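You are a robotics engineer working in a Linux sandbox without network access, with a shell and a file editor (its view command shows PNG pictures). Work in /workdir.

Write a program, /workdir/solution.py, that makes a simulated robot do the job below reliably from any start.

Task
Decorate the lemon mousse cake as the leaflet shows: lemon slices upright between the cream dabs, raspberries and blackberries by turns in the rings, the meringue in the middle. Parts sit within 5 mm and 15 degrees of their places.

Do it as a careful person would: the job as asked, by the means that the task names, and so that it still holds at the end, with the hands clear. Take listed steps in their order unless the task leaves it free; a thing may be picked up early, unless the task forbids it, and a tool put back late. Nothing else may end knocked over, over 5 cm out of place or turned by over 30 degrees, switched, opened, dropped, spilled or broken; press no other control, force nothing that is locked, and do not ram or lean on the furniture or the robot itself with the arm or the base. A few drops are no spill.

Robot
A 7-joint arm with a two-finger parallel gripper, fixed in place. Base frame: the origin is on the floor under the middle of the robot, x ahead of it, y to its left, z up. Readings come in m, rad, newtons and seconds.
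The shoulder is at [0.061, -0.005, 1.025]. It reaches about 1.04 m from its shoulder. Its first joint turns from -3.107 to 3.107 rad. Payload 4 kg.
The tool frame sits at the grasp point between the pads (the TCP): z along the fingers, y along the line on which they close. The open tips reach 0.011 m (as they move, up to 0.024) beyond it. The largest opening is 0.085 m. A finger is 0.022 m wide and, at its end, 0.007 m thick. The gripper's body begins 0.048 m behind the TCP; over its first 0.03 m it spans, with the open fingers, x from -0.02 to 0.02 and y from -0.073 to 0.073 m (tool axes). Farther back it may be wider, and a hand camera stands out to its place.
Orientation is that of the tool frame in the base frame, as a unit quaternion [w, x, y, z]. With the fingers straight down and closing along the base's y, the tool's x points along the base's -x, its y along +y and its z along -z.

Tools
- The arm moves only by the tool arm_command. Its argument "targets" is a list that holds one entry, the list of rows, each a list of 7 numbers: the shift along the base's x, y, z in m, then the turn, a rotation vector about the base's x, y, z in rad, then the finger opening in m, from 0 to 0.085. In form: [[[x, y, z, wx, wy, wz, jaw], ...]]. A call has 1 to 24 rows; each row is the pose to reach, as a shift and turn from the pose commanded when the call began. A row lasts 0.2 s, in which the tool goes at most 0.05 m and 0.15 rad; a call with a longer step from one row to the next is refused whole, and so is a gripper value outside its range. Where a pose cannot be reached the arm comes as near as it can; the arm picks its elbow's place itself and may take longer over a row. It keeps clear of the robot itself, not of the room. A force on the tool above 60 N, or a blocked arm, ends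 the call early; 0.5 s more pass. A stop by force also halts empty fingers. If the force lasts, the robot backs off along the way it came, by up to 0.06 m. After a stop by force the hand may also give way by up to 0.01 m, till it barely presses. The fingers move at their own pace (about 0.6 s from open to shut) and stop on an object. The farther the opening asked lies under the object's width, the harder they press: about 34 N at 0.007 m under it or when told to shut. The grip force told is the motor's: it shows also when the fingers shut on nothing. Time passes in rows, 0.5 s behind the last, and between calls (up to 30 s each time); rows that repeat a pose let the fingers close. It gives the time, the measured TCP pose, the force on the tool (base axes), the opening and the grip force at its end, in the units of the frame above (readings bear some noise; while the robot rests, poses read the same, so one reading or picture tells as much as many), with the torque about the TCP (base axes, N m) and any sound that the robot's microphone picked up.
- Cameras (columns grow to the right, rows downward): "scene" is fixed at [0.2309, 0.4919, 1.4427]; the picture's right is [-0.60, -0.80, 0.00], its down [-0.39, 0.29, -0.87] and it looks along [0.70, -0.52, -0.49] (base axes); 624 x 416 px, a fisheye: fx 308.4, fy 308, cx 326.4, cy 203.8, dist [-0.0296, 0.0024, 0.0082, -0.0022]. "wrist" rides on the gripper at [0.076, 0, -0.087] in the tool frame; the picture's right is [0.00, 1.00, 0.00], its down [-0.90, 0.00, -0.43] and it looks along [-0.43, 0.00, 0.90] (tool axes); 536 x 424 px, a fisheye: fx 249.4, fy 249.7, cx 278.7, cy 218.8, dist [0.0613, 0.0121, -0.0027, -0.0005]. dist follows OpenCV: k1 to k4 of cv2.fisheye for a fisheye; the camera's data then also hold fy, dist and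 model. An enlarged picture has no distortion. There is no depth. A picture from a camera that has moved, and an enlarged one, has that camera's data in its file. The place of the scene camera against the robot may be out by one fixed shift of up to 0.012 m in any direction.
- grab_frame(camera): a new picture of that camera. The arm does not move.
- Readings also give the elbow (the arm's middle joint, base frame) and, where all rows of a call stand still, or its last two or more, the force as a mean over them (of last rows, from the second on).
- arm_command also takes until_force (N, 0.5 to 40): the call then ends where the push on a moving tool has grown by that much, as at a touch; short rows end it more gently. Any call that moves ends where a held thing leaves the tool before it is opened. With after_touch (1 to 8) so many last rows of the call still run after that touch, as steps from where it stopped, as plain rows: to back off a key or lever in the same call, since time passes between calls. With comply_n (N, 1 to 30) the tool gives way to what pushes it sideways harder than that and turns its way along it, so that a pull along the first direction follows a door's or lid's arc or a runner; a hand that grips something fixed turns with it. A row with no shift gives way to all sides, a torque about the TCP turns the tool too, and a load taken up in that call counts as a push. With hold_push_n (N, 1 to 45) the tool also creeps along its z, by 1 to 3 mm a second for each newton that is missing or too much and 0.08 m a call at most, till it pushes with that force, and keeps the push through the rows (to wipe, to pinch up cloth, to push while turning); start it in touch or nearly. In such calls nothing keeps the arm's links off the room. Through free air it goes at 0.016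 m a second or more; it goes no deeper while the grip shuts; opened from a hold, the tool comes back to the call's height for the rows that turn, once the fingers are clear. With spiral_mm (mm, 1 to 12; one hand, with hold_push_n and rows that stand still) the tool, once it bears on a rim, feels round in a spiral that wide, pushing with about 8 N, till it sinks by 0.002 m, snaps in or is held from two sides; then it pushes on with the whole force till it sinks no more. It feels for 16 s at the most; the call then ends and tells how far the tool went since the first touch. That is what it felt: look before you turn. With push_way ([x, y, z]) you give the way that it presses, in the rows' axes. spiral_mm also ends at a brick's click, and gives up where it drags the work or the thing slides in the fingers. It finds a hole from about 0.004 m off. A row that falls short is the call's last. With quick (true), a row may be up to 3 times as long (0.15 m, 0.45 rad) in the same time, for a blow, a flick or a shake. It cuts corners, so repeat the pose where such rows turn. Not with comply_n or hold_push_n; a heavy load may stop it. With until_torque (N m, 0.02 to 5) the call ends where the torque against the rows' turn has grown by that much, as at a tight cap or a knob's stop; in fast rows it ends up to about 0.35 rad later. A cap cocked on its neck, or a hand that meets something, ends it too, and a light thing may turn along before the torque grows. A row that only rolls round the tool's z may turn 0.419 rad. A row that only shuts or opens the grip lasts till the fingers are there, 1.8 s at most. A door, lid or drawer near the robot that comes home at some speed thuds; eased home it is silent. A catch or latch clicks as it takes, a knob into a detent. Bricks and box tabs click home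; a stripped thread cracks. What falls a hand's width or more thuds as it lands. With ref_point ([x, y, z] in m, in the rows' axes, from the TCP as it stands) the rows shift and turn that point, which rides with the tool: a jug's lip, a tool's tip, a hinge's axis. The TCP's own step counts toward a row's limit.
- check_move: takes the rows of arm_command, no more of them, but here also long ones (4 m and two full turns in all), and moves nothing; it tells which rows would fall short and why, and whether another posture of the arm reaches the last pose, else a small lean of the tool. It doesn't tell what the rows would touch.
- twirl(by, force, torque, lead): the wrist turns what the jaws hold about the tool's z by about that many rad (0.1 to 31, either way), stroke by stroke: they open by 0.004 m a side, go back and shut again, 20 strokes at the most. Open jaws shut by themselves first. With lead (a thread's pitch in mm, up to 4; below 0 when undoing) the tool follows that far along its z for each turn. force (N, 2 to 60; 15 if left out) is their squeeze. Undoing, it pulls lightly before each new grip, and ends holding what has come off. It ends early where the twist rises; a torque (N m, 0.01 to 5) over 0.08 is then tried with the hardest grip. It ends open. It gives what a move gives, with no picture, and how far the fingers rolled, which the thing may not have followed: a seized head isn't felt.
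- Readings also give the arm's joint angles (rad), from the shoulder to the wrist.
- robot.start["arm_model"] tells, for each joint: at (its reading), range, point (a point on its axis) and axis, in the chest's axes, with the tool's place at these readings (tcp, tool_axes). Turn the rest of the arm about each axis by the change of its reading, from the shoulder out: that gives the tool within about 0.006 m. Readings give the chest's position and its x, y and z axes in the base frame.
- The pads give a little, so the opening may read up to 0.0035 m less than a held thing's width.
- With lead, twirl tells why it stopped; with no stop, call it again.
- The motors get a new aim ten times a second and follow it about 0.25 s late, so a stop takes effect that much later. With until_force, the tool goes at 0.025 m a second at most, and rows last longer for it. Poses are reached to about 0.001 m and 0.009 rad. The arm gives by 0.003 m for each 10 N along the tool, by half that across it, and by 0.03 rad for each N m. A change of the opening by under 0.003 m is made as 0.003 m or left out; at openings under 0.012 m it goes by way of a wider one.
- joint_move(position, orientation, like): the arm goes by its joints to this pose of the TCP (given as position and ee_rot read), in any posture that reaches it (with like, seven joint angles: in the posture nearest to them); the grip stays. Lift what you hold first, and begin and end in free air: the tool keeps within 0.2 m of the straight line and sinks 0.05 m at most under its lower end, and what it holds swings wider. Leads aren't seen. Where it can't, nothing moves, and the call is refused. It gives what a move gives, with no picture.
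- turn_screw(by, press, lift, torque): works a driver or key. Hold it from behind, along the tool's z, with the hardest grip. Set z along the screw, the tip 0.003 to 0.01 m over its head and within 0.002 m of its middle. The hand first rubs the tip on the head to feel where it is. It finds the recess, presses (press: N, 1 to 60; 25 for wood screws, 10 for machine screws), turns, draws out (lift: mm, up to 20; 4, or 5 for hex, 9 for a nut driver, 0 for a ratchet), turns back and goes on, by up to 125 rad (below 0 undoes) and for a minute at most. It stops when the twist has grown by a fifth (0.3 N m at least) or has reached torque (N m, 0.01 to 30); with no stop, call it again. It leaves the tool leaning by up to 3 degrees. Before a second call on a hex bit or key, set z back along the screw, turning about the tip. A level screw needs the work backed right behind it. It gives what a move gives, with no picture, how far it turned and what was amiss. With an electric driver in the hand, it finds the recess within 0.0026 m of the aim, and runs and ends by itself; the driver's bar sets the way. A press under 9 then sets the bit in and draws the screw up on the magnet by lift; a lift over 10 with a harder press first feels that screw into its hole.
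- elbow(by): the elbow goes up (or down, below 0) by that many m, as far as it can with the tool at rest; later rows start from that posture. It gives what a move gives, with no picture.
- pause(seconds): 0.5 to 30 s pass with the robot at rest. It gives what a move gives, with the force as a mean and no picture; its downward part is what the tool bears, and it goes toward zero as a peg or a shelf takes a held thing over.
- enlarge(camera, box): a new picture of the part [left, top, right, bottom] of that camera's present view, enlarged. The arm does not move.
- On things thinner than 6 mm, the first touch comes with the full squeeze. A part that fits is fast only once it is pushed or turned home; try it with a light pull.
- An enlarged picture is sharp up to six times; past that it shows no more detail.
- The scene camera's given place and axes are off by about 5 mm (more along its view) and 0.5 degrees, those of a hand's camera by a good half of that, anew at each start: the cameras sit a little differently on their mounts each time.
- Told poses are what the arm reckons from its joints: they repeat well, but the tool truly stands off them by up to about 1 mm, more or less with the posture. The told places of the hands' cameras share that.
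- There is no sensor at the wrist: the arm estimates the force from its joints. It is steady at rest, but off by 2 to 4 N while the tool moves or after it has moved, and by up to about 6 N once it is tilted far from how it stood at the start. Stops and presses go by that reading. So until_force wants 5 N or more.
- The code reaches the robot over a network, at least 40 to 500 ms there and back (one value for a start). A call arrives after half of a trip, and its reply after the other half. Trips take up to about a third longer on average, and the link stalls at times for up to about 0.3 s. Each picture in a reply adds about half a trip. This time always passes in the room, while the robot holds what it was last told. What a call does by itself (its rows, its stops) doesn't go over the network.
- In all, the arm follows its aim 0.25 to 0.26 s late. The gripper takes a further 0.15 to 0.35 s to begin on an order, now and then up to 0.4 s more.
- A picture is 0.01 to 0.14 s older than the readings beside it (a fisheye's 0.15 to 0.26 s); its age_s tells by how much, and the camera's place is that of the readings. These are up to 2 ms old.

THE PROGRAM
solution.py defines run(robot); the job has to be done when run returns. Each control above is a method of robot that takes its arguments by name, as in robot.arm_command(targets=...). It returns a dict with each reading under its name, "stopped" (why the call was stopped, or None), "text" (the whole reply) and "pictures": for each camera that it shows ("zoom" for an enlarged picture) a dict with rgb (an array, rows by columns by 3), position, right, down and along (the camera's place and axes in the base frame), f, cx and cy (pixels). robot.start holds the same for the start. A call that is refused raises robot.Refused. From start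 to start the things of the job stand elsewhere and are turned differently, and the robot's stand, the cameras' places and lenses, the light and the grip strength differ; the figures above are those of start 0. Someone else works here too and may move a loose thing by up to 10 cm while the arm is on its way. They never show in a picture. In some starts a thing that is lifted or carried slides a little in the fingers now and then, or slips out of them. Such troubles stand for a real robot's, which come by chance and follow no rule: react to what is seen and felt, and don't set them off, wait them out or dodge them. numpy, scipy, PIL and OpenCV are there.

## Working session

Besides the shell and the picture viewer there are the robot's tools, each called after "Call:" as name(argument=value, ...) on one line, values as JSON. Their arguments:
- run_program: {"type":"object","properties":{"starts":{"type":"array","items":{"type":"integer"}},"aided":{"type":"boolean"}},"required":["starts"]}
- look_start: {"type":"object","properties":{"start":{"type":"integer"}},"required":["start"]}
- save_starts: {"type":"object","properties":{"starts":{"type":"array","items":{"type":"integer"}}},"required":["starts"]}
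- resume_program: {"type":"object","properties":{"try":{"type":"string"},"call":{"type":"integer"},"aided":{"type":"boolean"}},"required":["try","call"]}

Start 0 reads:
clock: 0.0
position: [0.4878, -0.0616, 1.0691]
ee_rot: [0.0, 0.001, 1.0, -0.001]
contact_force: [0.0, 0.0, 0.0]
ft_torque: [0.0, 0.0, 0.0]
grip_width: 0.0852
grip_force: 0.1
joint angles: [0.229, 0.307, 0.525, 1.449, -0.154, 1.424, -2.845]
elbow: [0.1891, 0.0242, 1.425]
chest position: [0.0001, 0.0002, 1.0245]
chest axes: [[1.0, 0.0, 0.0], [0.0, 1.0, 0.0], [0.0, 0.0, 1.0]]
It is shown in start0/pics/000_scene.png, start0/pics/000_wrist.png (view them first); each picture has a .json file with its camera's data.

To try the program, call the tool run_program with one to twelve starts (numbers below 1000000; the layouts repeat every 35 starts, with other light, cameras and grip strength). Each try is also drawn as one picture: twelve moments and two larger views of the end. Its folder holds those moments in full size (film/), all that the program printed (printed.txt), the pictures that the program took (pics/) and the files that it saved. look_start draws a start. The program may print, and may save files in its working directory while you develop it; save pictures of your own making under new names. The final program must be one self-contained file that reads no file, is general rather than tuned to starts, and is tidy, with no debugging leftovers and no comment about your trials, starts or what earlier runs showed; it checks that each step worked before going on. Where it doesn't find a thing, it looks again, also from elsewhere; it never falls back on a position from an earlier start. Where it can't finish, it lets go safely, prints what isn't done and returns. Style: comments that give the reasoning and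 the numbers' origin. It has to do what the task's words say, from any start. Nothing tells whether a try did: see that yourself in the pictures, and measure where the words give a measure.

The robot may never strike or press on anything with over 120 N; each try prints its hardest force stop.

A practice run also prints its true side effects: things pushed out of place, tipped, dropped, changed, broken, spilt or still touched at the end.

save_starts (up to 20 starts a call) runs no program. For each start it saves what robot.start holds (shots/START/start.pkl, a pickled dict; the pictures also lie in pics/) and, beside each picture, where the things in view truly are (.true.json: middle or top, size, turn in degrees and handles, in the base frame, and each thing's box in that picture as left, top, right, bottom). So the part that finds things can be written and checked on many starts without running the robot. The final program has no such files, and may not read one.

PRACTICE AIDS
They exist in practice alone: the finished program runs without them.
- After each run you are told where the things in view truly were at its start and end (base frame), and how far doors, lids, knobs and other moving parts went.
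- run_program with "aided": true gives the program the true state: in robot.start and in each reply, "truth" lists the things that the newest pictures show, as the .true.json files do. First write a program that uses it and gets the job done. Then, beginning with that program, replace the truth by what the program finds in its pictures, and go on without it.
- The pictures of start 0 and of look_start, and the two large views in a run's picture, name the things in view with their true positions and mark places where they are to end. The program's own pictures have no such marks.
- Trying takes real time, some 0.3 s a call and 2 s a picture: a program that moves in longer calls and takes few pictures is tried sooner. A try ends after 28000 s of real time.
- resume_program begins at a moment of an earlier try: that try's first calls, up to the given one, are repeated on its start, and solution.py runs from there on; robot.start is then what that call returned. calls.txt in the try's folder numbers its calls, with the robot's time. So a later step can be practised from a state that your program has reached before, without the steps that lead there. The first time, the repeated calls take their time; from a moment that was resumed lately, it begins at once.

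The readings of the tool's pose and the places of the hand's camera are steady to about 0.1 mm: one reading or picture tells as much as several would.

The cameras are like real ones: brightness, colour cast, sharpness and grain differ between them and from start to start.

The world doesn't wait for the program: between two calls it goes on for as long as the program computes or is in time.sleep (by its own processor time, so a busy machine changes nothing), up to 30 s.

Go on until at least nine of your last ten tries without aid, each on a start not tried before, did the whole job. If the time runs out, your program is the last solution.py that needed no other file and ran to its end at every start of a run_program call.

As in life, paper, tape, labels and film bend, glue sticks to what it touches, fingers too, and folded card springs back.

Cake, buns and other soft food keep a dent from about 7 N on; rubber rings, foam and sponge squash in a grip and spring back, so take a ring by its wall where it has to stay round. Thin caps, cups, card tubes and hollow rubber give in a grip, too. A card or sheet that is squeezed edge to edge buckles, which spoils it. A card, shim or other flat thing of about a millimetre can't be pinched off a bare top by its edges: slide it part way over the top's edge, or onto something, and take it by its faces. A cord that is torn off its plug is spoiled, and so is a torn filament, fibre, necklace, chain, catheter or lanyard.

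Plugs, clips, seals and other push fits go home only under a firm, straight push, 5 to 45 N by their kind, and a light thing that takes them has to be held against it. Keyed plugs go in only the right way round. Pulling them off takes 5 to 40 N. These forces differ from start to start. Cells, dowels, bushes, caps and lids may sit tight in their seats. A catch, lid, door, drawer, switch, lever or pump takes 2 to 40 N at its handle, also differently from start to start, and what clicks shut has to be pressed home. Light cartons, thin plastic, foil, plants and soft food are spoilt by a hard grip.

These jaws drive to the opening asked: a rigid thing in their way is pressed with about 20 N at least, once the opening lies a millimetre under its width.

```bash
cd /workdir; ls -laR . | head -50; cat start0/pics/*.json; nproc; free -g; python3 -c "import sys, numpy, scipy, cv2; print(sys.version, numpy.__version__, scipy.__version__, cv2.__version__)"
```

```text
.:
total 16
drwxr-xr-x  4 agent agent 4096 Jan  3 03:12 .
drwxr-xr-x 22 root  root  4096 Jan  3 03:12 ..
drwxr-xr-x  2 agent agent 4096 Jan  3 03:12 pics
drwxr-xr-x  3 agent agent 4096 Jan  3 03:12 start0

./pics:
total 8
drwxr-xr-x 2 agent agent 4096 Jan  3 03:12 .
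drwxr-xr-x 4 agent agent 4096 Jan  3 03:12 ..

./start0:
total 12
drwxr-xr-x 3 agent agent 4096 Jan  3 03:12 .
drwxr-xr-x 4 agent agent 4096 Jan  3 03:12 ..
drwxr-xr-x 2 agent agent 4096 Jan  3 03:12 pics

./start0/pics:
total 684
drwxr-xr-x 2 agent agent   4096 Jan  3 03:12 .
drwxr-xr-x 3 agent agent   4096 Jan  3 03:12 ..
-rw-r--r-- 1 agent agent    276 Jan  1  1970 000_scene.json
-rw-r--r-- 1 agent agent 375641 Jan  1  1970 000_scene.png
-rw-r--r-- 1 agent agent    274 Jan  1  1970 000_wrist.json
-rw-r--r-- 1 agent agent 303996 Jan  1  1970 000_wrist.png
{"position": [0.2309, 0.4919, 1.4427], "right": [-0.5975, -0.8018, 0.0], "down": [-0.3923, 0.2924, -0.8721], "along": [0.6993, -0.5211, -0.4893], "f": 308.4, "cx": 326.4, "cy": 203.8, "fy": 308.0, "dist": [-0.0296, 0.0024, 0.0082, -0.0022], "model": "fisheye", "age_s": 0.225}{"position": [0.4118, -0.0604, 1.1558], "right": [0.0016, 1.0, 0.0004], "down": [0.9022, -0.0016, 0.4313], "along": [0.4313, -0.0003, -0.9022], "f": 249.4, "cx": 278.7, "cy": 218.8, "fy": 249.7, "dist": [0.0613, 0.0121, -0.0027, -0.0005], "model": "fisheye", "age_s": 0.178}2
               total        used        free      shared  buff/cache   available
Mem:               3           0           3           0           0           3
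Swap:              0           0           0
3.13.15 (main, Aug  5 2026, 12:25:43) [GCC 15.3.0] 2.3.5 1.16.1 4.12.0
```

View /workdir/start0/pics/000_scene.png

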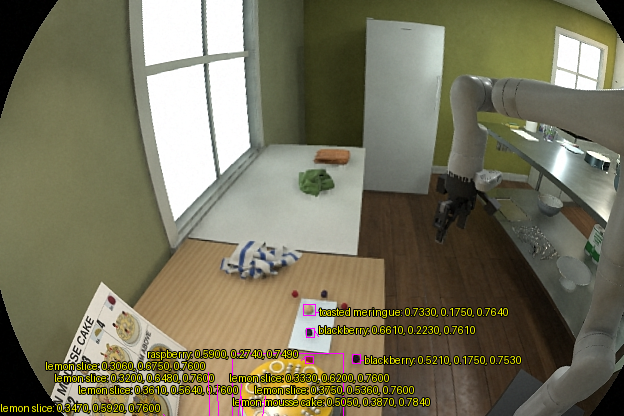

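View /workdir/start0/pics/000_wrist.png

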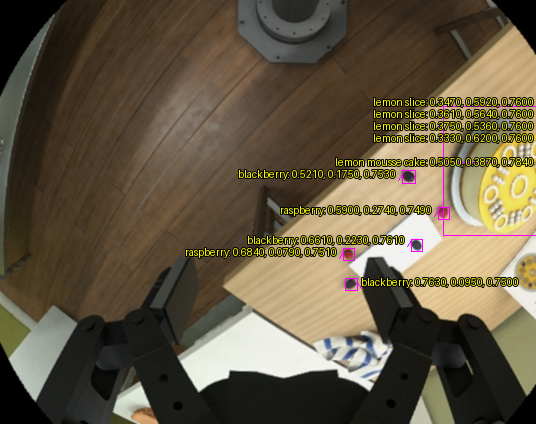

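Call:
save_starts(starts=[0,1,2,3,4,5,6,7,8,9,10,11,12,13,14,15,16,17,18,19])

```text
shots/0: start.pkl, pics/000_scene.true.json, pics/000_wrist.true.json
shots/1: start.pkl, pics/000_scene.true.json, pics/000_wrist.true.json
shots/2: start.pkl, pics/000_scene.true.json, pics/000_wrist.true.json
shots/3: start.pkl, pics/000_scene.true.json, pics/000_wrist.true.json
shots/4: start.pkl, pics/000_scene.true.json, pics/000_wrist.true.json
shots/5: start.pkl, pics/000_scene.true.json, pics/000_wrist.true.json
shots/6: start.pkl, pics/000_scene.true.json, pics/000_wrist.true.json
shots/7: start.pkl, pics/000_scene.true.json, pics/000_wrist.true.json
shots/8: start.pkl, pics/000_scene.true.json, pics/000_wrist.true.json
shots/9: start.pkl, pics/000_scene.true.json, pics/000_wrist.true.json
shots/10: start.pkl, pics/000_scene.true.json, pics/000_wrist.true.json
shots/11: start.pkl, pics/000_scene.true.json, pics/000_wrist.true.json
shots/12: start.pkl, pics/000_scene.true.json, pics/000_wrist.true.json
shots/13: start.pkl, pics/000_scene.true.json, pics/000_wrist.true.json
shots/14: start.pkl, pics/000_scene.true.json, pics/000_wrist.true.json
shots/15: start.pkl, pics/000_scene.true.json, pics/000_wrist.true.json
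shots/16: start.pkl, pics/000_scene.true.json, pics/000_wrist.true.json
shots/17: start.pkl, pics/000_scene.true.json, pics/000_wrist.true.json
shots/18: start.pkl, pics/000_scene.true.json, pics/000_wrist.true.json
shots/19: start.pkl, pics/000_scene.true.json, pics/000_wrist.true.json
```

Call:
look_start(start=1)

```text
clock: 0.0
position: [0.1508, 0.3442, 1.0957]
ee_rot: [0.0, 0.0, 1.0, -0.001]
contact_force: [0.0, 0.0, 0.0]
ft_torque: [0.0, 0.0, 0.0]
grip_width: 0.0852
grip_force: 0.0
joint angles: [1.304, 0.105, -0.007, 1.587, 0.002, 1.45, 1.831]
elbow: [0.0771, 0.0411, 1.4429]
chest position: [0.0002, 0.0001, 1.0247]
chest axes: [[1.0, 0.0, 0.0], [0.0, 1.0, 0.0], [0.0, 0.0, 1.0]]
pictures: runs/002_start1/pics/000_scene.png, runs/002_start1/pics/000_wrist.png
```

```bash
cd /workdir; ls -R shots/0; cat shots/0/pics/000_scene.true.json; echo; cat shots/0/pics/000_wrist.true.json; echo; python3 -c "
import pickle
d=pickle.load(open('shots/0/start.pkl','rb'))
for k,v in d.items():
    if k=='pictures':
        for c,p in v.items(): print(c,{a:(b.shape if a=='rgb' else b) for a,b in p.items()})
    else: print(k,repr(v))
"
```

```text
shots/0:
pics
start.pkl

shots/0/pics:
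000_scene.json
000_scene.png
000_scene.true.json
000_wrist.json
000_wrist.png
000_wrist.true.json
{"time_s": 0.0, "things": [{"name": "lemon mousse cake", "centre": [0.505, 0.387, 0.784], "size": [0.233, 0.233, 0.088], "yaw": -46.0, "tilt": 0, "foot_top_z": [0.74, 0.828], "box": [232, 353, 343, 451]}, {"name": "lemon slice", "centre": [0.375, 0.536, 0.76], "size": [0.05, 0.005, 0.025], "yaw": -154.0, "tilt": 0, "foot_top_z": [0.748, 0.773], "box": [254, 474, 276, 487]}, {"name": "lemon slice", "centre": [0.361, 0.564, 0.76], "size": [0.05, 0.005, 0.025], "yaw": -154.0, "tilt": 0, "foot_top_z": [0.748, 0.773], "box": [245, 484, 269, 498]}, {"name": "lemon slice", "centre": [0.347, 0.592, 0.76], "size": [0.05, 0.005, 0.025], "yaw": -154.0, "tilt": 0, "foot_top_z": [0.748, 0.773], "box": [237, 494, 261, 509]}, {"name": "lemon slice", "centre": [0.333, 0.62, 0.76], "size": [0.05, 0.005, 0.025], "yaw": -154.0, "tilt": 0, "foot_top_z": [0.748, 0.773], "box": [229, 504, 253, 520]}, {"name": "lemon slice", "centre": [0.32, 0.648, 0.76], "size": [0.05, 0.005, 0.025], "yaw": -154.0, "tilt": 0, "foot_top_z": [0.748, 0.773], "box": [221, 514, 245, 530]}, {"name": "lemon slice", "centre": [0.306, 0.675, 0.76], "size": [0.05, 0.005, 0.025], "yaw": -154.0, "tilt": 0, "foot_top_z": [0.748, 0.773], "box": [212, 524, 233, 537]}, {"name": "raspberry", "centre": [0.59, 0.274, 0.749], "size": [0.02, 0.02, 0.021], "yaw": -100.0, "tilt": 122, "foot_top_z": [0.732, 0.767], "box": [305, 356, 313, 363]}, {"name": "blackberry", "centre": [0.763, 0.095, 0.75], "size": [0.02, 0.02, 0.025], "yaw": -134.0, "tilt": 90, "foot_top_z": [0.736, 0.764]}, {"name": "raspberry", "centre": [0.684, 0.079, 0.751], "size": [0.02, 0.02, 0.021], "yaw": -63.0, "tilt": 0, "foot_top_z": [0.74, 0.761]}, {"name": "blackberry",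 "centre": [0.521, 0.175, 0.753], "size": [0.02, 0.02, 0.025], "yaw": -17.0, "tilt": 0, "foot_top_z": [0.74, 0.765], "box": [352, 354, 360, 363]}, {"name": "blackberry", "centre": [0.661, 0.223, 0.761], "size": [0.02, 0.02, 0.025], "yaw": 16.0, "tilt": 0, "foot_top_z": [0.748, 0.773], "box": [306, 328, 314, 337]}, {"name": "toasted meringue", "centre": [0.733, 0.175, 0.764], "size": [0.031, 0.031, 0.032], "yaw": 135.0, "tilt": 0, "foot_top_z": [0.748, 0.78], "box": [303, 304, 315, 315]}]}
{"time_s": 0.0, "things": [{"name": "lemon mousse cake", "centre": [0.505, 0.387, 0.784], "size": [0.233, 0.233, 0.088], "yaw": -46.0, "tilt": 0, "foot_top_z": [0.74, 0.828], "box": [443, 106, 552, 235]}, {"name": "lemon slice", "centre": [0.375, 0.536, 0.76], "size": [0.05, 0.005, 0.025], "yaw": -154.0, "tilt": 0, "foot_top_z": [0.748, 0.773], "box": [546, 113, 560, 138]}, {"name": "lemon slice", "centre": [0.361, 0.564, 0.76], "size": [0.05, 0.005, 0.025], "yaw": -154.0, "tilt": 0, "foot_top_z": [0.748, 0.773], "box": [553, 109, 567, 135]}, {"name": "lemon slice", "centre": [0.347, 0.592, 0.76], "size": [0.05, 0.005, 0.025], "yaw": -154.0, "tilt": 0, "foot_top_z": [0.748, 0.773], "box": [560, 105, 574, 131]}, {"name": "lemon slice", "centre": [0.333, 0.62, 0.76], "size": [0.05, 0.005, 0.025], "yaw": -154.0, "tilt": 0, "foot_top_z": [0.748, 0.773], "box": [567, 102, 579, 127]}, {"name": "lemon slice", "centre": [0.32, 0.648, 0.76], "size": [0.05, 0.005, 0.025], "yaw": -154.0, "tilt": 0, "foot_top_z": [0.748, 0.773]}, {"name": "lemon slice", "centre": [0.306, 0.675, 0.76], "size": [0.05, 0.005, 0.025], "yaw": -154.0, "tilt": 0, "foot_top_z": [0.748, 0.773]}, {"name": "raspberry", "centre": [0.59, 0.274, 0.749], "size": [0.02, 0.02, 0.021], "yaw": -100.0, "tilt": 122, "foot_top_z": [0.732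, 0.767], "box": [438, 207, 449, 219]}, {"name": "blackberry", "centre": [0.763, 0.095, 0.75], "size": [0.02, 0.02, 0.025], "yaw": -134.0, "tilt": 90, "foot_top_z": [0.736, 0.764], "box": [345, 278, 357, 290]}, {"name": "raspberry", "centre": [0.684, 0.079, 0.751], "size": [0.02, 0.02, 0.021], "yaw": -63.0, "tilt": 0, "foot_top_z": [0.74, 0.761], "box": [343, 248, 354, 260]}, {"name": "blackberry", "centre": [0.521, 0.175, 0.753], "size": [0.02, 0.02, 0.025], "yaw": -17.0, "tilt": 0, "foot_top_z": [0.74, 0.765], "box": [402, 170, 415, 183]}, {"name": "blackberry", "centre": [0.661, 0.223, 0.761], "size": [0.02, 0.02, 0.025], "yaw": 16.0, "tilt": 0, "foot_top_z": [0.748, 0.773], "box": [411, 239, 422, 251]}, {"name": "toasted meringue", "centre": [0.733, 0.175, 0.764], "size": [0.031, 0.031, 0.032], "yaw": 135.0, "tilt": 0, "foot_top_z": [0.748, 0.78]}]}
stopped None
text 'clock: 0.0\nposition: [0.4878, -0.0616, 1.0691]\nee_rot: [0.0, 0.001, 1.0, -0.001]\ncontact_force: [0.0, 0.0, 0.0]\nft_torque: [0.0, 0.0, 0.0]\ngrip_width: 0.0852\ngrip_force: 0.1\njoint angles: [0.229, 0.307, 0.525, 1.449, -0.154, 1.424, -2.845]\nelbow: [0.1891, 0.0242, 1.425]\nchest position: [0.0001, 0.0002, 1.0245]\nchest axes: [[1.0, 0.0, 0.0], [0.0, 1.0, 0.0], [0.0, 0.0, 1.0]]'
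clock 0.0
position [0.4878, -0.0616, 1.0691]
ee_rot [0.0, 0.001, 1.0, -0.001]
contact_force [0.0, 0.0, 0.0]
ft_torque [0.0, 0.0, 0.0]
grip_width 0.0852
grip_force 0.1
joint angles [0.229, 0.307, 0.525, 1.449, -0.154, 1.424, -2.845]
elbow [0.1891, 0.0242, 1.425]
chest position [0.0001, 0.0002, 1.0245]
chest axes [[1.0, 0.0, 0.0], [0.0, 1.0, 0.0], [0.0, 0.0, 1.0]]
scene {'position': array([0.2309, 0.4919, 1.4427]), 'right': array([-0.5975, -0.8018,  0.    ]), 'down': array([-0.3923,  0.2924, -0.8721]), 'along': array([ 0.6993, -0.5211, -0.4893]), 'f': 308.4, 'cx': 326.4, 'cy': 203.8, 'fy': 308.0, 'dist': array([-0.0296,  0.0024,  0.0082, -0.0022]), 'model': 'fisheye', 'age_s': 0.225, 'rgb': (416, 624, 3)}
wrist {'position': array([ 0.4118, -0.0604,  1.1558]), 'right': array([1.6e-03, 1.0e+00, 4.0e-04]), 'down': array([ 0.9022, -0.0016,  0.4313]), 'along': array([ 4.313e-01, -3.000e-04, -9.022e-01]), 'f': 249.4, 'cx': 278.7, 'cy': 218.8, 'fy': 249.7, 'dist': array([ 0.0613,  0.0121, -0.0027, -0.0005]), 'model': 'fisheye', 'age_s': 0.178, 'rgb': (424, 536, 3)}
arm_model {'at': [0.22881, 0.30788, 0.525, 1.44915, -0.15341, 1.42489, -2.84506], 'range': [[-3.05433, 3.05433], [-2.19911, 2.19911], [-3.05433, 3.05433], [0.03491, 2.53073], [-3.05433, 3.05433], [-2.04204, 2.04204], [-3.05433, 3.05433]], 'point': [[0.06, 0.0, -0.1284], [0.0612, -0.0052, 0.0], [0.1248, 0.003, 0.2005], [0.1886, 0.0236, 0.4], [0.3874, -0.0309, 0.3689], [0.4877, -0.0616, 0.3536], [0.4878, -0.0615, 0.1861]], 'axis': [[0.0, 0.0, 1.0], [-0.2269, 0.9739, 0.0], [-0.2952, -0.0688, -0.953], [0.2689, 0.9511, -0.1519], [-0.9459, 0.2905, 0.1447], [0.2935, 0.956, -0.0008], [-0.0005, 0.001, 1.0]], 'slides': [False, False, False, False, False, False, False], 'tcp': [0.4879, -0.0617, 0.0441], 'tool_axes': [[-1.0, 0.0014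, -0.0005], [0.0014, 1.0, -0.001], [0.0005, -0.001, -1.0]]}
```

```bash
cd /workdir; mkdir -p dev; cat > dev/mont.py <<'E'
import pickle,sys,numpy as np,cv2
def mont(ims,cols):
    h=max(i.shape[0] for i in ims);w=max(i.shape[1] for i in ims)
    rows=(len(ims)+cols-1)//cols
    o=np.zeros((rows*h,cols*w,3),np.uint8)
    for k,i in enumerate(ims):
        o[k//cols*h:k//cols*h+i.shape[0],k%cols*w:k%cols*w+i.shape[1]]=i
    return o
if __name__=='__main__':
    for cam in('scene','wrist'):
        ims=[]
        for s in range(1,10):
            d=pickle.load(open(f'shots/{s}/start.pkl','rb'))
            ims.append(d['pictures'][cam]['rgb'][...,::-1])
        cv2.imwrite(f'dev/m_{cam}.png',mont(ims,3))
E
python3 dev/mont.py
```

```text
(no output)
```

View /workdir/dev/m_scene.png

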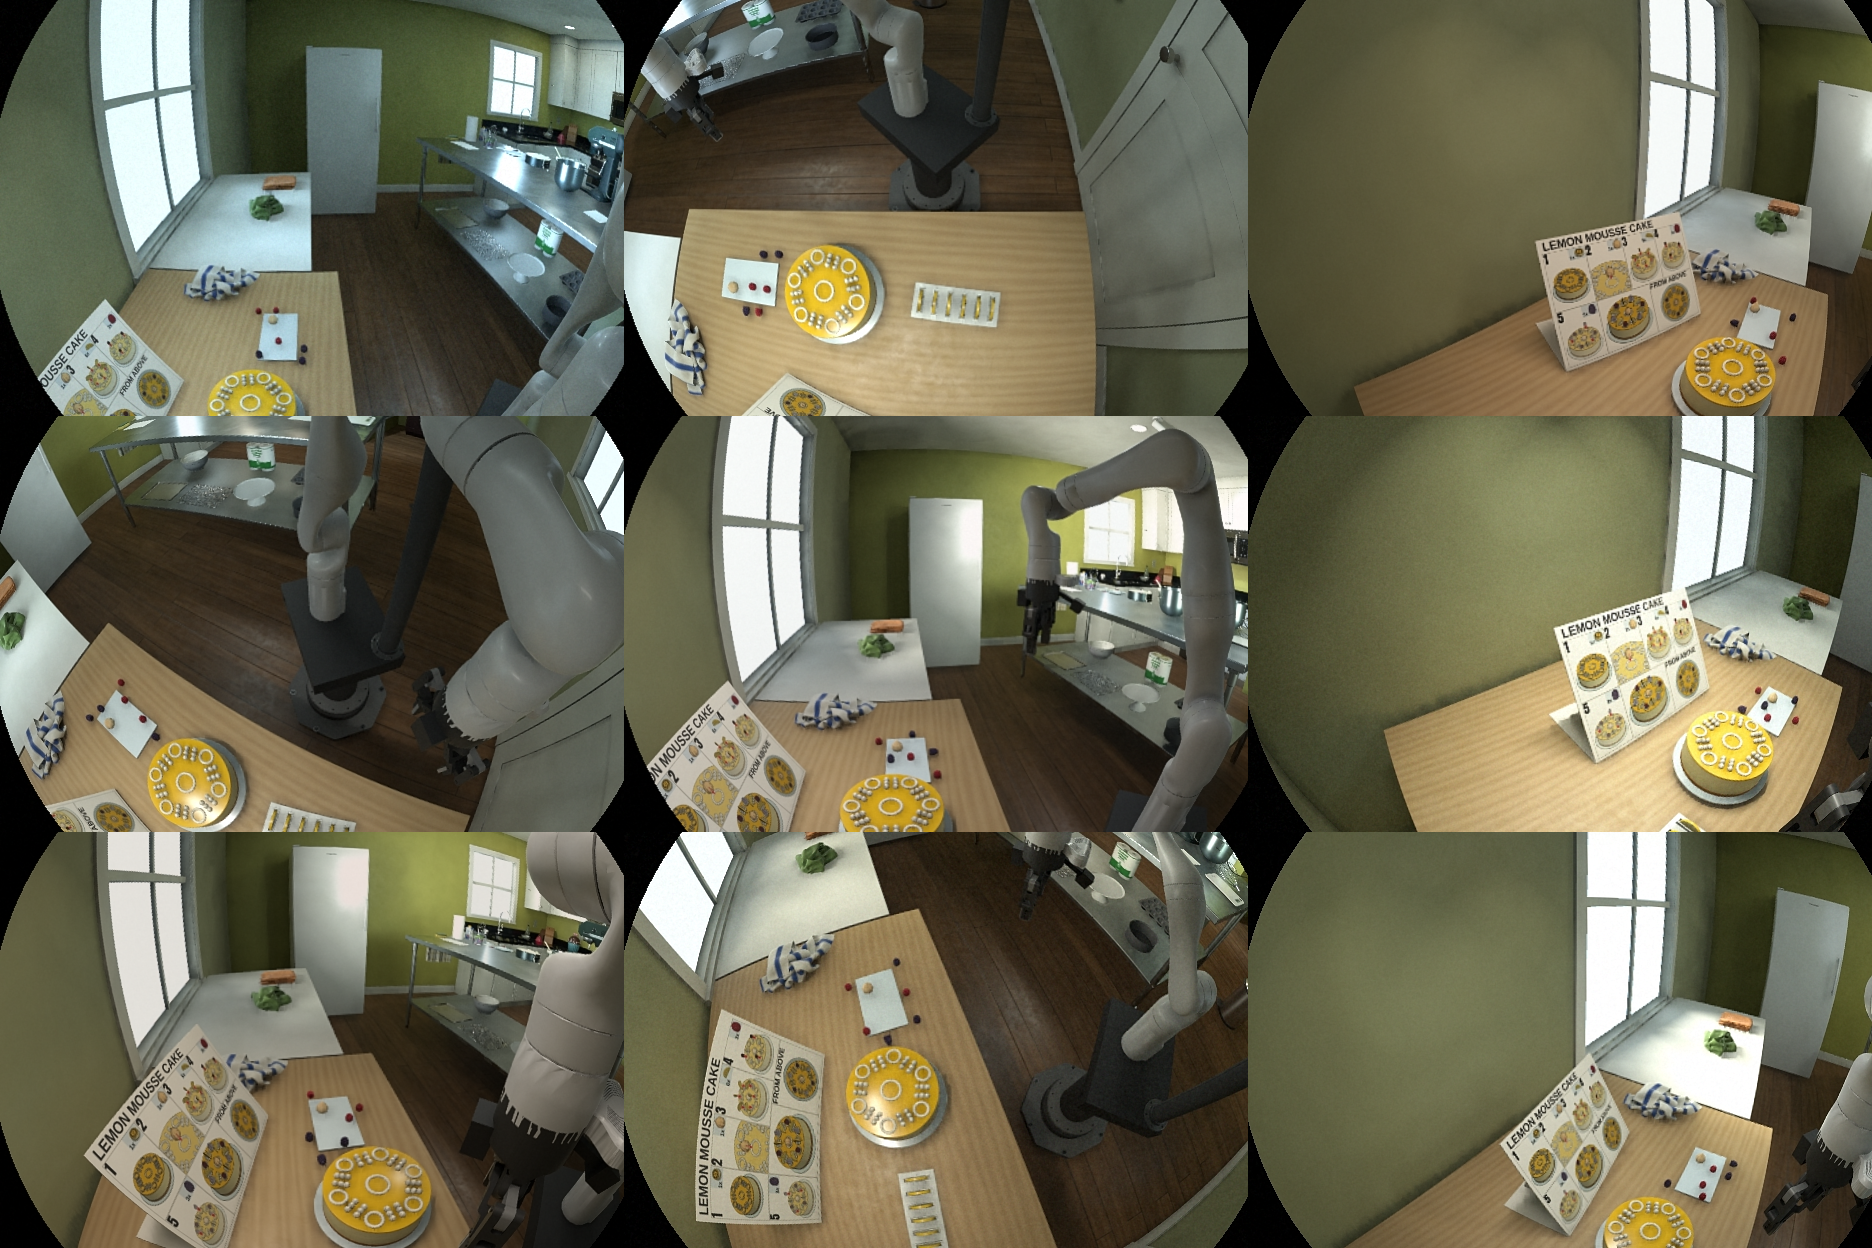

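View /workdir/dev/m_wrist.png

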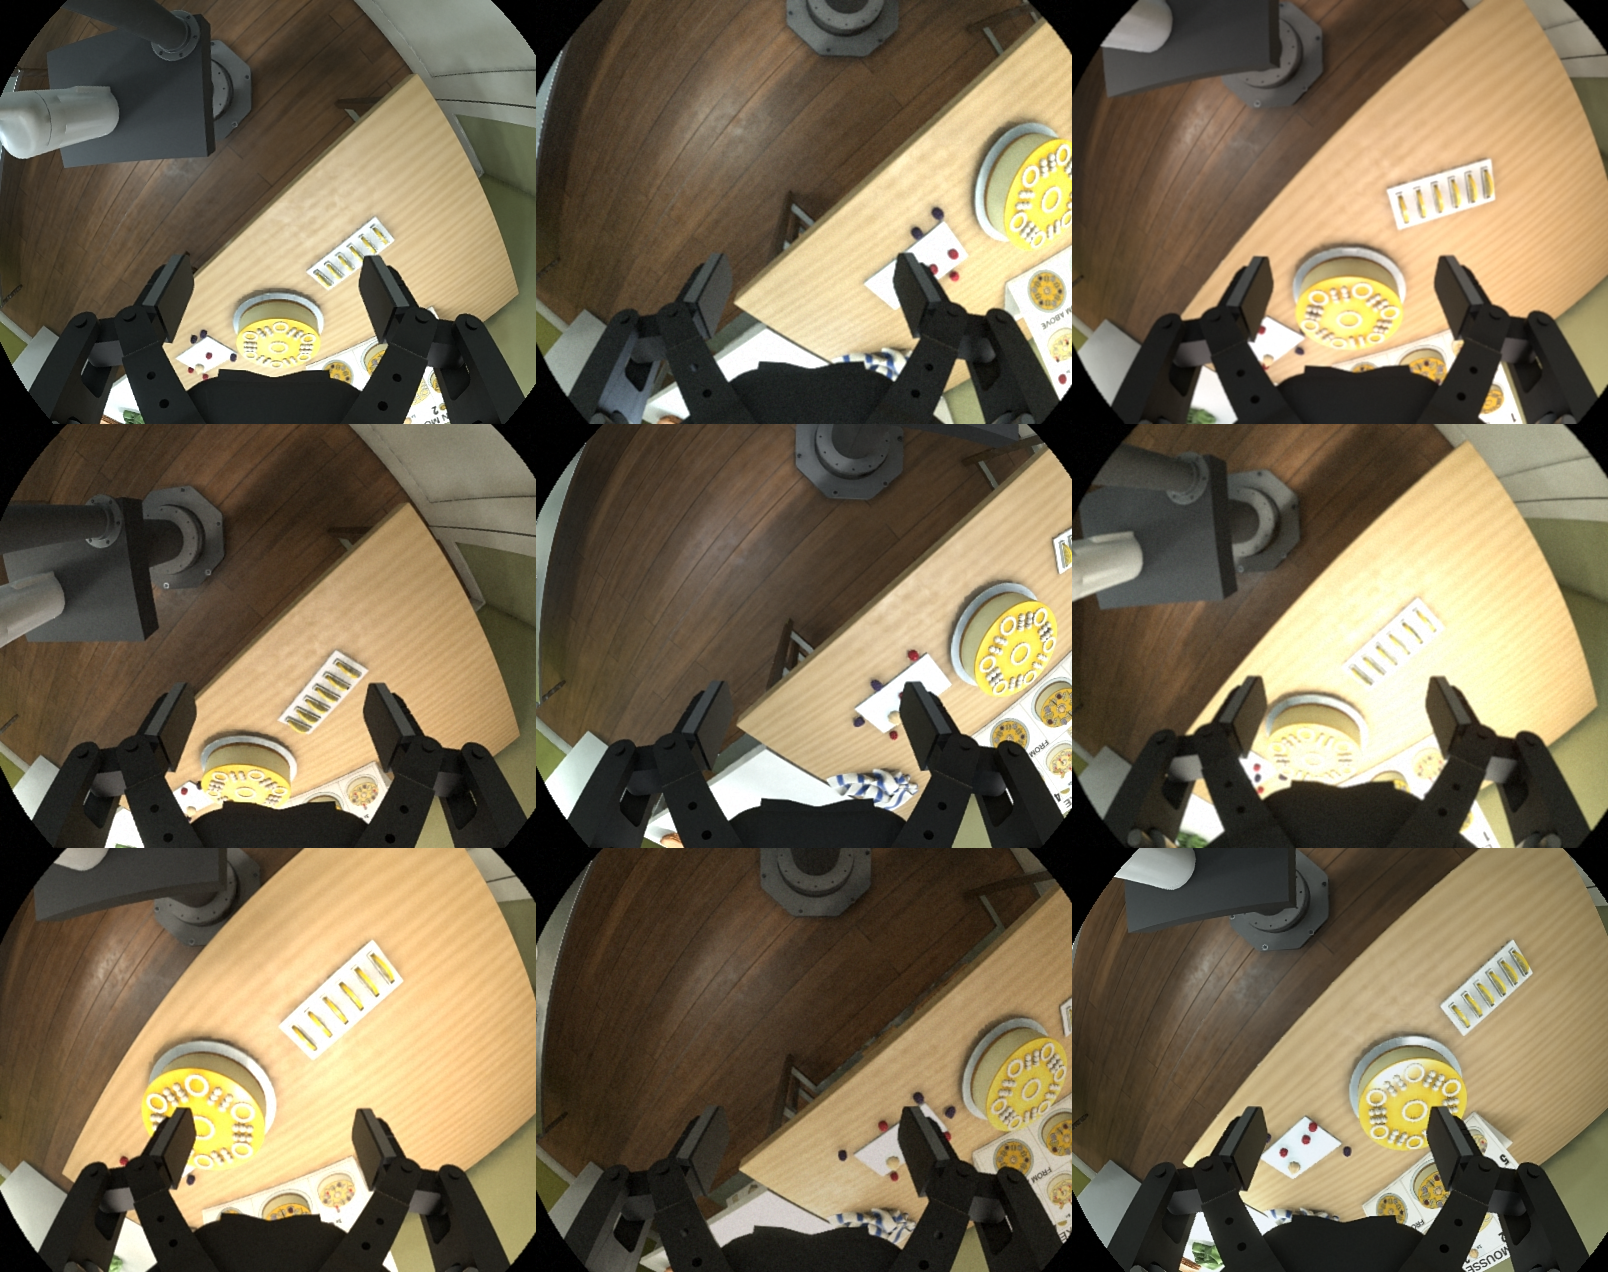

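Call:
save_starts(starts=[20,21,22,23,24,25,26,27,28,29,30,31,32,33,34])

```text
shots/20: start.pkl, pics/000_scene.true.json, pics/000_wrist.true.json
shots/21: start.pkl, pics/000_scene.true.json, pics/000_wrist.true.json
shots/22: start.pkl, pics/000_scene.true.json, pics/000_wrist.true.json
shots/23: start.pkl, pics/000_scene.true.json, pics/000_wrist.true.json
shots/24: start.pkl, pics/000_scene.true.json, pics/000_wrist.true.json
shots/25: start.pkl, pics/000_scene.true.json, pics/000_wrist.true.json
shots/26: start.pkl, pics/000_scene.true.json, pics/000_wrist.true.json
shots/27: start.pkl, pics/000_scene.true.json, pics/000_wrist.true.json
shots/28: start.pkl, pics/000_scene.true.json, pics/000_wrist.true.json
shots/29: start.pkl, pics/000_scene.true.json, pics/000_wrist.true.json
shots/30: start.pkl, pics/000_scene.true.json, pics/000_wrist.true.json
shots/31: start.pkl, pics/000_scene.true.json, pics/000_wrist.true.json
shots/32: start.pkl, pics/000_scene.true.json, pics/000_wrist.true.json
shots/33: start.pkl, pics/000_scene.true.json, pics/000_wrist.true.json
shots/34: start.pkl, pics/000_scene.true.json, pics/000_wrist.true.json
```

```bash
cd /workdir; cat > dev/tab.py <<'E'
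import json,pickle,numpy as np
for s in range(35):
    th={}
    for c in('scene','wrist'):
        for t in json.load(open(f'shots/{s}/pics/000_{c}.true.json'))['things']:
            th[(t['name'],tuple(t['centre']))]=t
    d=pickle.load(open(f'shots/{s}/start.pkl','rb'))
    th=list(th.values())
    cake=[t for t in th if 'cake' in t['name']]
    sl=[t for t in th if 'slice' in t['name']]
    be=[t for t in th if 'berry' in t['name']]
    ot=[t for t in th if t not in cake+sl+be]
    print(s,'tcp',np.round(d['position'],2),'cake',[(t['centre'],t['yaw'],t['size'][0]) for t in cake],'sl',len(sl),np.round(np.mean([t['centre'] for t in sl],0),3) if sl else '',sl[0]['yaw'] if sl else '',[(t['name'][:4],t['centre']) for t in ot])
    print('     ',' '.join(f"{t['name'][0]}({t['centre'][0]:.2f},{t['centre'][1]:.2f},{t['centre'][2]:.3f},{t['tilt']})" for t in be))
E
python3 dev/tab.py
```

```text
0 tcp [ 0.49 -0.06  1.07] cake [([0.505, 0.387, 0.784], -46.0, 0.233)] sl 6 [0.34  0.606 0.76 ] -154.0 [('toas', [0.733, 0.175, 0.764])]
      r(0.59,0.27,0.749,122) b(0.76,0.10,0.750,90) r(0.68,0.08,0.751,0) b(0.52,0.17,0.753,0) b(0.66,0.22,0.761,0)
1 tcp [0.15 0.34 1.1 ] cake [([0.585, 0.345, 0.784], -34.0, 0.233)] sl 7 [0.373 0.501 0.758] -135.0 [('toas', [0.811, 0.093, 0.764])]
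      r(0.73,0.14,0.758,0) b(0.66,0.10,0.753,0) r(0.84,0.05,0.751,0) b(0.64,0.14,0.753,0) r(0.88,0.10,0.751,0) b(0.73,0.21,0.760,0)
2 tcp [ 0.51 -0.12  1.02] cake [([0.54, 0.275, 0.784], 32.0, 0.233)] sl 6 [0.356 0.478 0.76 ] -142.0 [('toas', [0.769, 0.069, 0.764])]
      r(0.71,0.11,0.759,0) b(0.77,0.14,0.750,90) r(0.74,0.17,0.750,90) b(0.60,0.10,0.753,0) r(0.68,0.14,0.759,0) b(0.64,0.06,0.753,0) c(0.72,0.08,0.744,0)
3 tcp [0.31 0.34 1.05] cake [([0.591, 0.334, 0.784], -47.0, 0.233)] sl 7 [0.375 0.5   0.758] -162.0 [('toas', [0.843, 0.11, 0.764])]
      r(0.71,0.12,0.759,0) b(0.80,0.20,0.750,90) r(0.88,0.10,0.759,0) r(0.63,0.14,0.751,0) b(0.77,0.00,0.753,0)
4 tcp [0.06 0.47 1.04] cake [([0.496, 0.388, 0.784], -51.0, 0.233)] sl 7 [0.279 0.544 0.758] -122.0 [('toas', [0.739, 0.187, 0.764])]
      r(0.70,0.07,0.751,0) b(0.59,0.25,0.753,0) r(0.62,0.20,0.758,0) b(0.82,0.15,0.750,90) r(0.68,0.13,0.758,0) b(0.77,0.14,0.760,0)
5 tcp [ 0.44 -0.14  1.07] cake [([0.543, 0.237, 0.784], -45.0, 0.233)] sl 6 [0.311 0.432 0.76 ] -148.0 [('toas', [0.733, 0.033, 0.764])]
      r(0.68,0.04,0.759,0) b(0.65,-0.02,0.750,90) r(0.80,0.04,0.751,0) b(0.75,-0.04,0.750,90) r(0.58,0.05,0.751,0) b(0.71,0.08,0.761,0) c(0.68,0.05,0.744,0)
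6 tcp [0.13 0.44 1.05] cake [([0.474, 0.367, 0.784], 155.0, 0.233)] sl 7 [0.256 0.519 0.758] -134.0 [('toas', [0.686, 0.144, 0.764])]
      r(0.60,0.20,0.759,0) b(0.65,0.19,0.761,0) r(0.73,0.17,0.751,0) b(0.67,0.07,0.761,0) r(0.59,0.10,0.751,0) b(0.65,0.26,0.750,90)
7 tcp [0.35 0.3  1.02] cake [([0.514, 0.18, 0.784], -35.0, 0.233)] sl 7 [0.338 0.395 0.758] -135.0 [('toas', [0.769, -0.002, 0.764])]
      r(0.69,-0.01,0.759,0) b(0.65,0.07,0.761,0) r(0.69,-0.07,0.751,0) b(0.67,0.14,0.750,90) b(0.73,0.10,0.753,0)
8 tcp [ 0.46 -0.    1.05] cake [([0.581, 0.4, 0.784], -35.0, 0.233)] sl 6 [0.409 0.606 0.76 ] -144.0 [('toas', [0.804, 0.175, 0.764])]
      r(0.70,0.14,0.751,0) b(0.64,0.20,0.753,0) r(0.73,0.29,0.759,0) b(0.78,0.06,0.753,0) r(0.86,0.19,0.751,0) b(0.67,0.28,0.750,118)
9 tcp [0.34 0.31 1.09] cake [([0.513, 0.43, 0.784], -143.0, 0.233)] sl 7 [0.303 0.571 0.758] -135.0 [('toas', [0.733, 0.175, 0.764])]
      r(0.60,0.23,0.759,0) b(0.68,0.31,0.753,0) r(0.68,0.16,0.759,0) b(0.64,0.12,0.753,0) r(0.64,0.21,0.759,0) b(0.68,0.08,0.750,90)
10 tcp [0.31 0.3  1.12] cake [([0.413, 0.457, 0.784], -43.0, 0.233)] sl 6 [0.197 0.607 0.76 ] -135.0 [('toas', [0.625, 0.205, 0.764])]
      r(0.66,0.13,0.750,90) b(0.61,0.30,0.753,0) r(0.64,0.27,0.751,0) b(0.50,0.22,0.760,0) r(0.55,0.28,0.758,0) b(0.71,0.20,0.753,0)
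11 tcp [ 0.52 -0.08  1.04] cake [([0.536, 0.303, 0.784], -61.0, 0.233)] sl 6 [0.338 0.465 0.76 ] -135.0 [('toas', [0.773, 0.075, 0.764])]
      r(0.69,0.14,0.759,0) b(0.73,-0.04,0.750,90) r(0.63,0.14,0.751,0) b(0.75,0.03,0.761,0) r(0.69,0.20,0.751,0) b(0.67,0.07,0.761,0) c(0.72,0.08,0.744,0)
12 tcp [0.45 0.07 1.06] cake [([0.524, 0.327, 0.784], -47.0, 0.233)] sl 6 [0.331 0.529 0.76 ] -128.0 [('toas', [0.784, 0.135, 0.764])]
      r(0.74,0.18,0.759,0) b(0.74,0.03,0.753,0) r(0.80,0.05,0.750,90) b(0.69,0.15,0.761,0) r(0.66,0.10,0.751,0) b(0.72,0.26,0.760,0) c(0.74,0.15,0.744,0)
13 tcp [ 0.46 -0.01  1.11] cake [([0.53, 0.381, 0.784], -40.0, 0.233)] sl 6 [0.366 0.564 0.76 ] -136.0 [('toas', [0.804, 0.175, 0.764])]
      r(0.73,0.10,0.751,0) r(0.74,0.28,0.758,0) b(0.83,0.14,0.760,0) r(0.77,0.15,0.758,0) b(0.68,0.16,0.753,0)
14 tcp [0.04 0.46 1.05] cake [([0.494, 0.382, 0.784], -62.0, 0.233)] sl 7 [0.329 0.594 0.758] -131.0 [('toas', [0.751, 0.177, 0.764])]
      r(0.66,0.24,0.759,0) b(0.60,0.18,0.753,0) r(0.81,0.13,0.750,90) b(0.68,0.34,0.750,90)
15 tcp [0.45 0.11 1.11] cake [([0.572, 0.296, 0.784], -55.0, 0.233)] sl 6 [0.373 0.501 0.76 ] -135.0 [('toas', [0.827, 0.096, 0.764])]
      r(0.75,0.19,0.758,0) b(0.72,0.04,0.753,0) r(0.66,0.11,0.751,0) b(0.76,0.01,0.753,0) r(0.79,0.18,0.758,0) b(0.79,0.13,0.760,0)
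16 tcp [0.52 0.14 1.09] cake [([0.528, 0.454, 0.784], -50.0, 0.233)] sl 6 [0.338 0.607 0.76 ] -135.0 [('toas', [0.802, 0.214, 0.764])]
      r(0.72,0.12,0.751,0) b(0.67,0.17,0.753,0) r(0.79,0.25,0.758,0) b(0.60,0.25,0.753,0) r(0.85,0.20,0.758,0) b(0.64,0.20,0.753,0) c(0.76,0.23,0.744,0)
17 tcp [0.17 0.43 1.03] cake [([0.476, 0.443, 0.784], 148.0, 0.233)] sl 7 [0.286 0.619 0.758] -142.0 [('toas', [0.733, 0.245, 0.764])]
      r(0.70,0.35,0.750,90) b(0.58,0.31,0.750,90) r(0.79,0.20,0.750,90) b(0.68,0.15,0.753,0) r(0.80,0.26,0.751,0) b(0.66,0.25,0.761,0)
18 tcp [0.44 0.18 1.12] cake [([0.427, 0.413, 0.784], -43.0, 0.233)] sl 6 [0.316 0.651 0.76 ] -145.0 [('toas', [0.711, 0.218, 0.764])]
      r(0.59,0.25,0.758,0) b(0.56,0.20,0.753,0) r(0.66,0.11,0.751,0) b(0.63,0.28,0.760,0) r(0.69,0.27,0.758,0) b(0.56,0.29,0.753,0) c(0.66,0.23,0.744,0)
19 tcp [0.44 0.33 1.08] cake [([0.521, 0.465, 0.784], -47.0, 0.233)] sl 6 [0.3   0.638 0.76 ] -130.0 [('toas', [0.772, 0.281, 0.764])]
      r(0.61,0.24,0.750,90) b(0.63,0.21,0.753,0) r(0.63,0.31,0.759,0) b(0.81,0.22,0.750,90) r(0.69,0.15,0.751,0) b(0.70,0.30,0.761,0) c(0.71,0.27,0.744,0)
20 tcp [0.09 0.37 1.11] cake [([0.541, 0.342, 0.784], -47.0, 0.233)] sl 6 [0.338 0.465 0.76 ] -135.0 [('toas', [0.769, 0.069, 0.764])]
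      r(0.75,0.17,0.751,0) b(0.73,-0.04,0.753,0) r(0.61,0.13,0.751,0) b(0.81,0.10,0.753,0) r(0.66,0.04,0.751,0) b(0.68,0.11,0.760,0)
21 tcp [0.42 0.18 1.12] cake [([0.555, 0.335, 0.784], -41.0, 0.233)] sl 6 [0.337 0.461 0.76 ] -131.0 [('toas', [0.788, 0.077, 0.764])]
      r(0.73,-0.04,0.751,0) b(0.72,0.24,0.753,0) r(0.76,0.13,0.758,0) b(0.77,0.03,0.760,0) r(0.69,-0.00,0.751,0) b(0.83,0.06,0.760,0)
22 tcp [ 0.51 -0.06  1.04] cake [([0.494, 0.339, 0.784], -34.0, 0.233)] sl 6 [0.287 0.481 0.76 ] -135.0 [('toas', [0.733, 0.104, 0.764])]
      r(0.59,0.16,0.759,0) b(0.68,0.23,0.753,0) r(0.81,0.06,0.749,122) b(0.75,0.15,0.753,0) r(0.69,0.00,0.751,0) b(0.64,0.21,0.761,0) c(0.68,0.12,0.744,0)
23 tcp [0.21 0.42 1.07] cake [([0.476, 0.414, 0.784], -36.0, 0.233)] sl 7 [0.272 0.609 0.758] -125.0 [('toas', [0.691, 0.23, 0.764])]
      r(0.72,0.17,0.758,0) b(0.54,0.24,0.754,17) r(0.58,0.18,0.751,0) b(0.66,0.14,0.761,0) r(0.69,0.12,0.751,0) b(0.66,0.19,0.761,0)
24 tcp [ 0.44 -0.13  1.09] cake [([0.483, 0.242, 0.784], -58.0, 0.233)] sl 6 [0.318 0.444 0.76 ] -137.0 [('toas', [0.733, 0.033, 0.764])]
      b(0.56,0.07,0.753,0) r(0.62,0.01,0.750,90) b(0.61,0.10,0.761,0) r(0.73,-0.07,0.750,90) b(0.80,0.04,0.753,0)
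25 tcp [0.3  0.29 1.11] cake [([0.544, 0.251, 0.784], -48.0, 0.233)] sl 7 [0.341 0.394 0.758] -145.0 [('toas', [0.769, -0.002, 0.764])]
      r(0.82,-0.06,0.749,122) b(0.70,0.03,0.761,0) r(0.72,-0.03,0.759,0) b(0.59,0.03,0.753,0) r(0.90,-0.01,0.751,0) b(0.65,-0.02,0.753,0)
26 tcp [0.47 0.28 1.07] cake [([0.54, 0.357, 0.784], -44.0, 0.233)] sl 7 [0.295 0.493 0.758] -133.0 [('toas', [0.743, 0.109, 0.764])]
      r(0.61,0.16,0.759,0) b(0.74,0.19,0.750,90) r(0.79,0.05,0.750,90) b(0.69,0.14,0.761,0) r(0.70,-0.00,0.751,0) b(0.66,0.24,0.753,0) c(0.69,0.12,0.744,0)
27 tcp [0.15 0.44 1.06] cake [([0.49, 0.32, 0.784], -59.0, 0.233)] sl 7 [0.311 0.507 0.758] -129.0 [('toas', [0.774, 0.11, 0.764])]
      r(0.66,0.17,0.758,0) b(0.71,0.00,0.753,0) r(0.74,0.06,0.758,0) b(0.63,0.21,0.753,0) r(0.71,0.21,0.758,0) b(0.74,0.18,0.760,0)
28 tcp [0.31 0.34 1.07] cake [([0.496, 0.383, 0.784], -105.0, 0.233)] sl 7 [0.303 0.571 0.758] -135.0 [('toas', [0.733, 0.175, 0.764])]
      r(0.69,0.25,0.759,0) b(0.69,0.30,0.750,90) r(0.79,0.13,0.750,90) b(0.66,0.17,0.761,0) b(0.77,0.22,0.753,0)
29 tcp [ 0.46 -0.01  1.06] cake [([0.5, 0.313, 0.784], -49.0, 0.233)] sl 6 [0.288 0.485 0.76 ] -122.0 [('toas', [0.724, 0.089, 0.764])]
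      r(0.71,0.20,0.751,0) b(0.80,0.10,0.753,0) r(0.60,0.18,0.750,90) b(0.67,0.13,0.761,0) r(0.76,0.15,0.751,0) b(0.69,0.16,0.761,0) c(0.68,0.10,0.744,0)
30 tcp [0.3  0.35 1.07] cake [([0.563, 0.328, 0.784], -51.0, 0.233)] sl 7 [0.385 0.509 0.758] -140.0 [('toas', [0.804, 0.104, 0.764])]
      r(0.78,0.20,0.750,90) b(0.74,0.25,0.753,0) r(0.63,0.14,0.751,0) b(0.86,0.12,0.753,0) r(0.76,0.00,0.750,90) b(0.68,0.09,0.753,0)
31 tcp [0.3  0.32 1.09] cake [([0.597, 0.358, 0.784], -46.0, 0.233)] sl 7 [0.348 0.468 0.758] -129.0 [('toas', [0.825, 0.118, 0.764])]
      r(0.62,0.14,0.751,0) b(0.73,0.03,0.753,0) r(0.75,0.19,0.759,0) b(0.87,0.05,0.750,90) r(0.67,0.09,0.751,0) b(0.67,0.19,0.753,0)
32 tcp [0.44 0.32 1.08] cake [([0.574, 0.401, 0.784], -36.0, 0.233)] sl 7 [0.394 0.591 0.758] -117.0 [('toas', [0.806, 0.18, 0.764])]
      r(0.88,0.14,0.749,122) b(0.65,0.24,0.753,0) r(0.66,0.18,0.751,0) b(0.74,0.19,0.761,0) r(0.77,0.24,0.759,0) b(0.76,0.13,0.761,0)
33 tcp [0.44 0.18 1.07] cake [([0.468, 0.452, 0.784], -31.0, 0.233)] sl 6 [0.303 0.642 0.76 ] -135.0 [('toas', [0.745, 0.25, 0.764])]
      r(0.63,0.30,0.758,0) b(0.67,0.41,0.753,0) r(0.60,0.33,0.751,0) b(0.57,0.26,0.753,0) r(0.65,0.25,0.758,0) b(0.71,0.14,0.753,0) c(0.70,0.27,0.744,0)
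34 tcp [0.49 0.24 1.08] cake [([0.534, 0.339, 0.784], -39.0, 0.233)] sl 6 [0.285 0.479 0.76 ] -135.0 [('toas', [0.733, 0.104, 0.764])]
      r(0.61,0.08,0.751,0) b(0.80,0.10,0.753,0) r(0.70,0.22,0.749,122) b(0.70,0.16,0.760,0) r(0.69,0.00,0.751,0) b(0.66,0.04,0.753,0) c(0.68,0.12,0.744,0)
```

```bash
cd /workdir; cat > dev/base.py <<'E'
import numpy as np, cv2, json, pickle, time
from scipy.spatial.transform import Rotation as Rot
def q2R(q): return Rot.from_quat([q[1],q[2],q[3],q[0]])
def down(yaw,pitch=0.0):
    return Rot.from_euler('z',yaw)*Rot.from_euler('y',np.pi-pitch)
class Arm:
    def __init__(s,robot):
        s.r=robot; s.last=robot.start
        s.p=np.array(robot.start['position'],float); s.R=q2R(robot.start['ee_rot']); s.jaw=min(0.085,robot.start['grip_width'])
    def go(s,p=None,R=None,jaw=None,step=0.04,rstep=0.14,hold=0,**kw):
        p=s.p if p is None else np.array(p,float); R=s.R if R is None else R; jaw=s.jaw if jaw is None else jaw
        d=p-s.p; w=(R*s.R.inv()).as_rotvec()
        n=max(1,int(np.ceil(max(np.linalg.norm(d)/step,np.linalg.norm(w)/rstep))))
        done=0
        while done<n:
            m=min(24-hold,n-done)
            rows=[[*(d*(i+1)/n),*(w*(i+1)/n),jaw] for i in range(m)]
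            rows+=[rows[-1]]*hold
            s.last=s.r.arm_command(targets=[[[float(x) for x in r] for r in rows]],**kw)
            done+=m
            if s.last['stopped']:
                print('stopped',s.last['stopped']); s.p=np.array(s.last['position']); s.R=q2R(s.last['ee_rot']); s.jaw=jaw; return s.last
        s.p=p; s.R=R; s.jaw=jaw
        return s.last
E
cat dev/base.py > solution.py; cat >> solution.py <<'E'
def run(robot):
    a=Arm(robot)
    print(robot.start.keys())
    robot.enlarge(camera='scene',box=[280,200,460,380])
    robot.enlarge(camera='scene',box=[285,225,385,305])
    robot.enlarge(camera='scene',box=[360,205,460,285])
    robot.enlarge(camera='scene',box=[360,265,460,345])
    cake=np.array([0.591,0.334]); u=np.array([1,1])/2**.5
    r=a.go([*(cake-0.05*u),1.08],down(np.pi/4,0.6))
    print(r['text']); print(r.keys(), r['pictures'].keys())
    print(r.get('truth'))
    z=robot.enlarge(camera='wrist',box=[170,100,390,280]); print(z['text']); print({k:(v.shape if k=='rgb' else v) for k,v in z['pictures']['zoom'].items()})
    r=a.go([*(cake+0.076*u),1.0],down(np.pi/4,0.0))
    z=robot.enlarge(camera='wrist',box=[170,0,390,200])
    r=a.go([*(cake+0.03*u),0.95],down(np.pi/4,-0.44))
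    print(r['text'])
    z=robot.enlarge(camera='wrist',box=[150,80,410,340])
    r=a.go([0.375+0.03,0.5+0.03,0.90],down(np.pi/4,0))
    print(r['text'])
    z=robot.enlarge(camera='wrist',box=[150,0,410,260])
    r=a.go([0.375+0.03,0.5+0.03,0.98],down(np.pi/4,0))
    r=a.go([0.78,0.15,0.98],down(np.pi/4,0))
    r=a.go([0.78,0.15,0.90],down(np.pi/4,0))
    print(r['text'])
    z=robot.enlarge(camera='wrist',box=[150,0,410,260])
E
```

```text
(no output)
```

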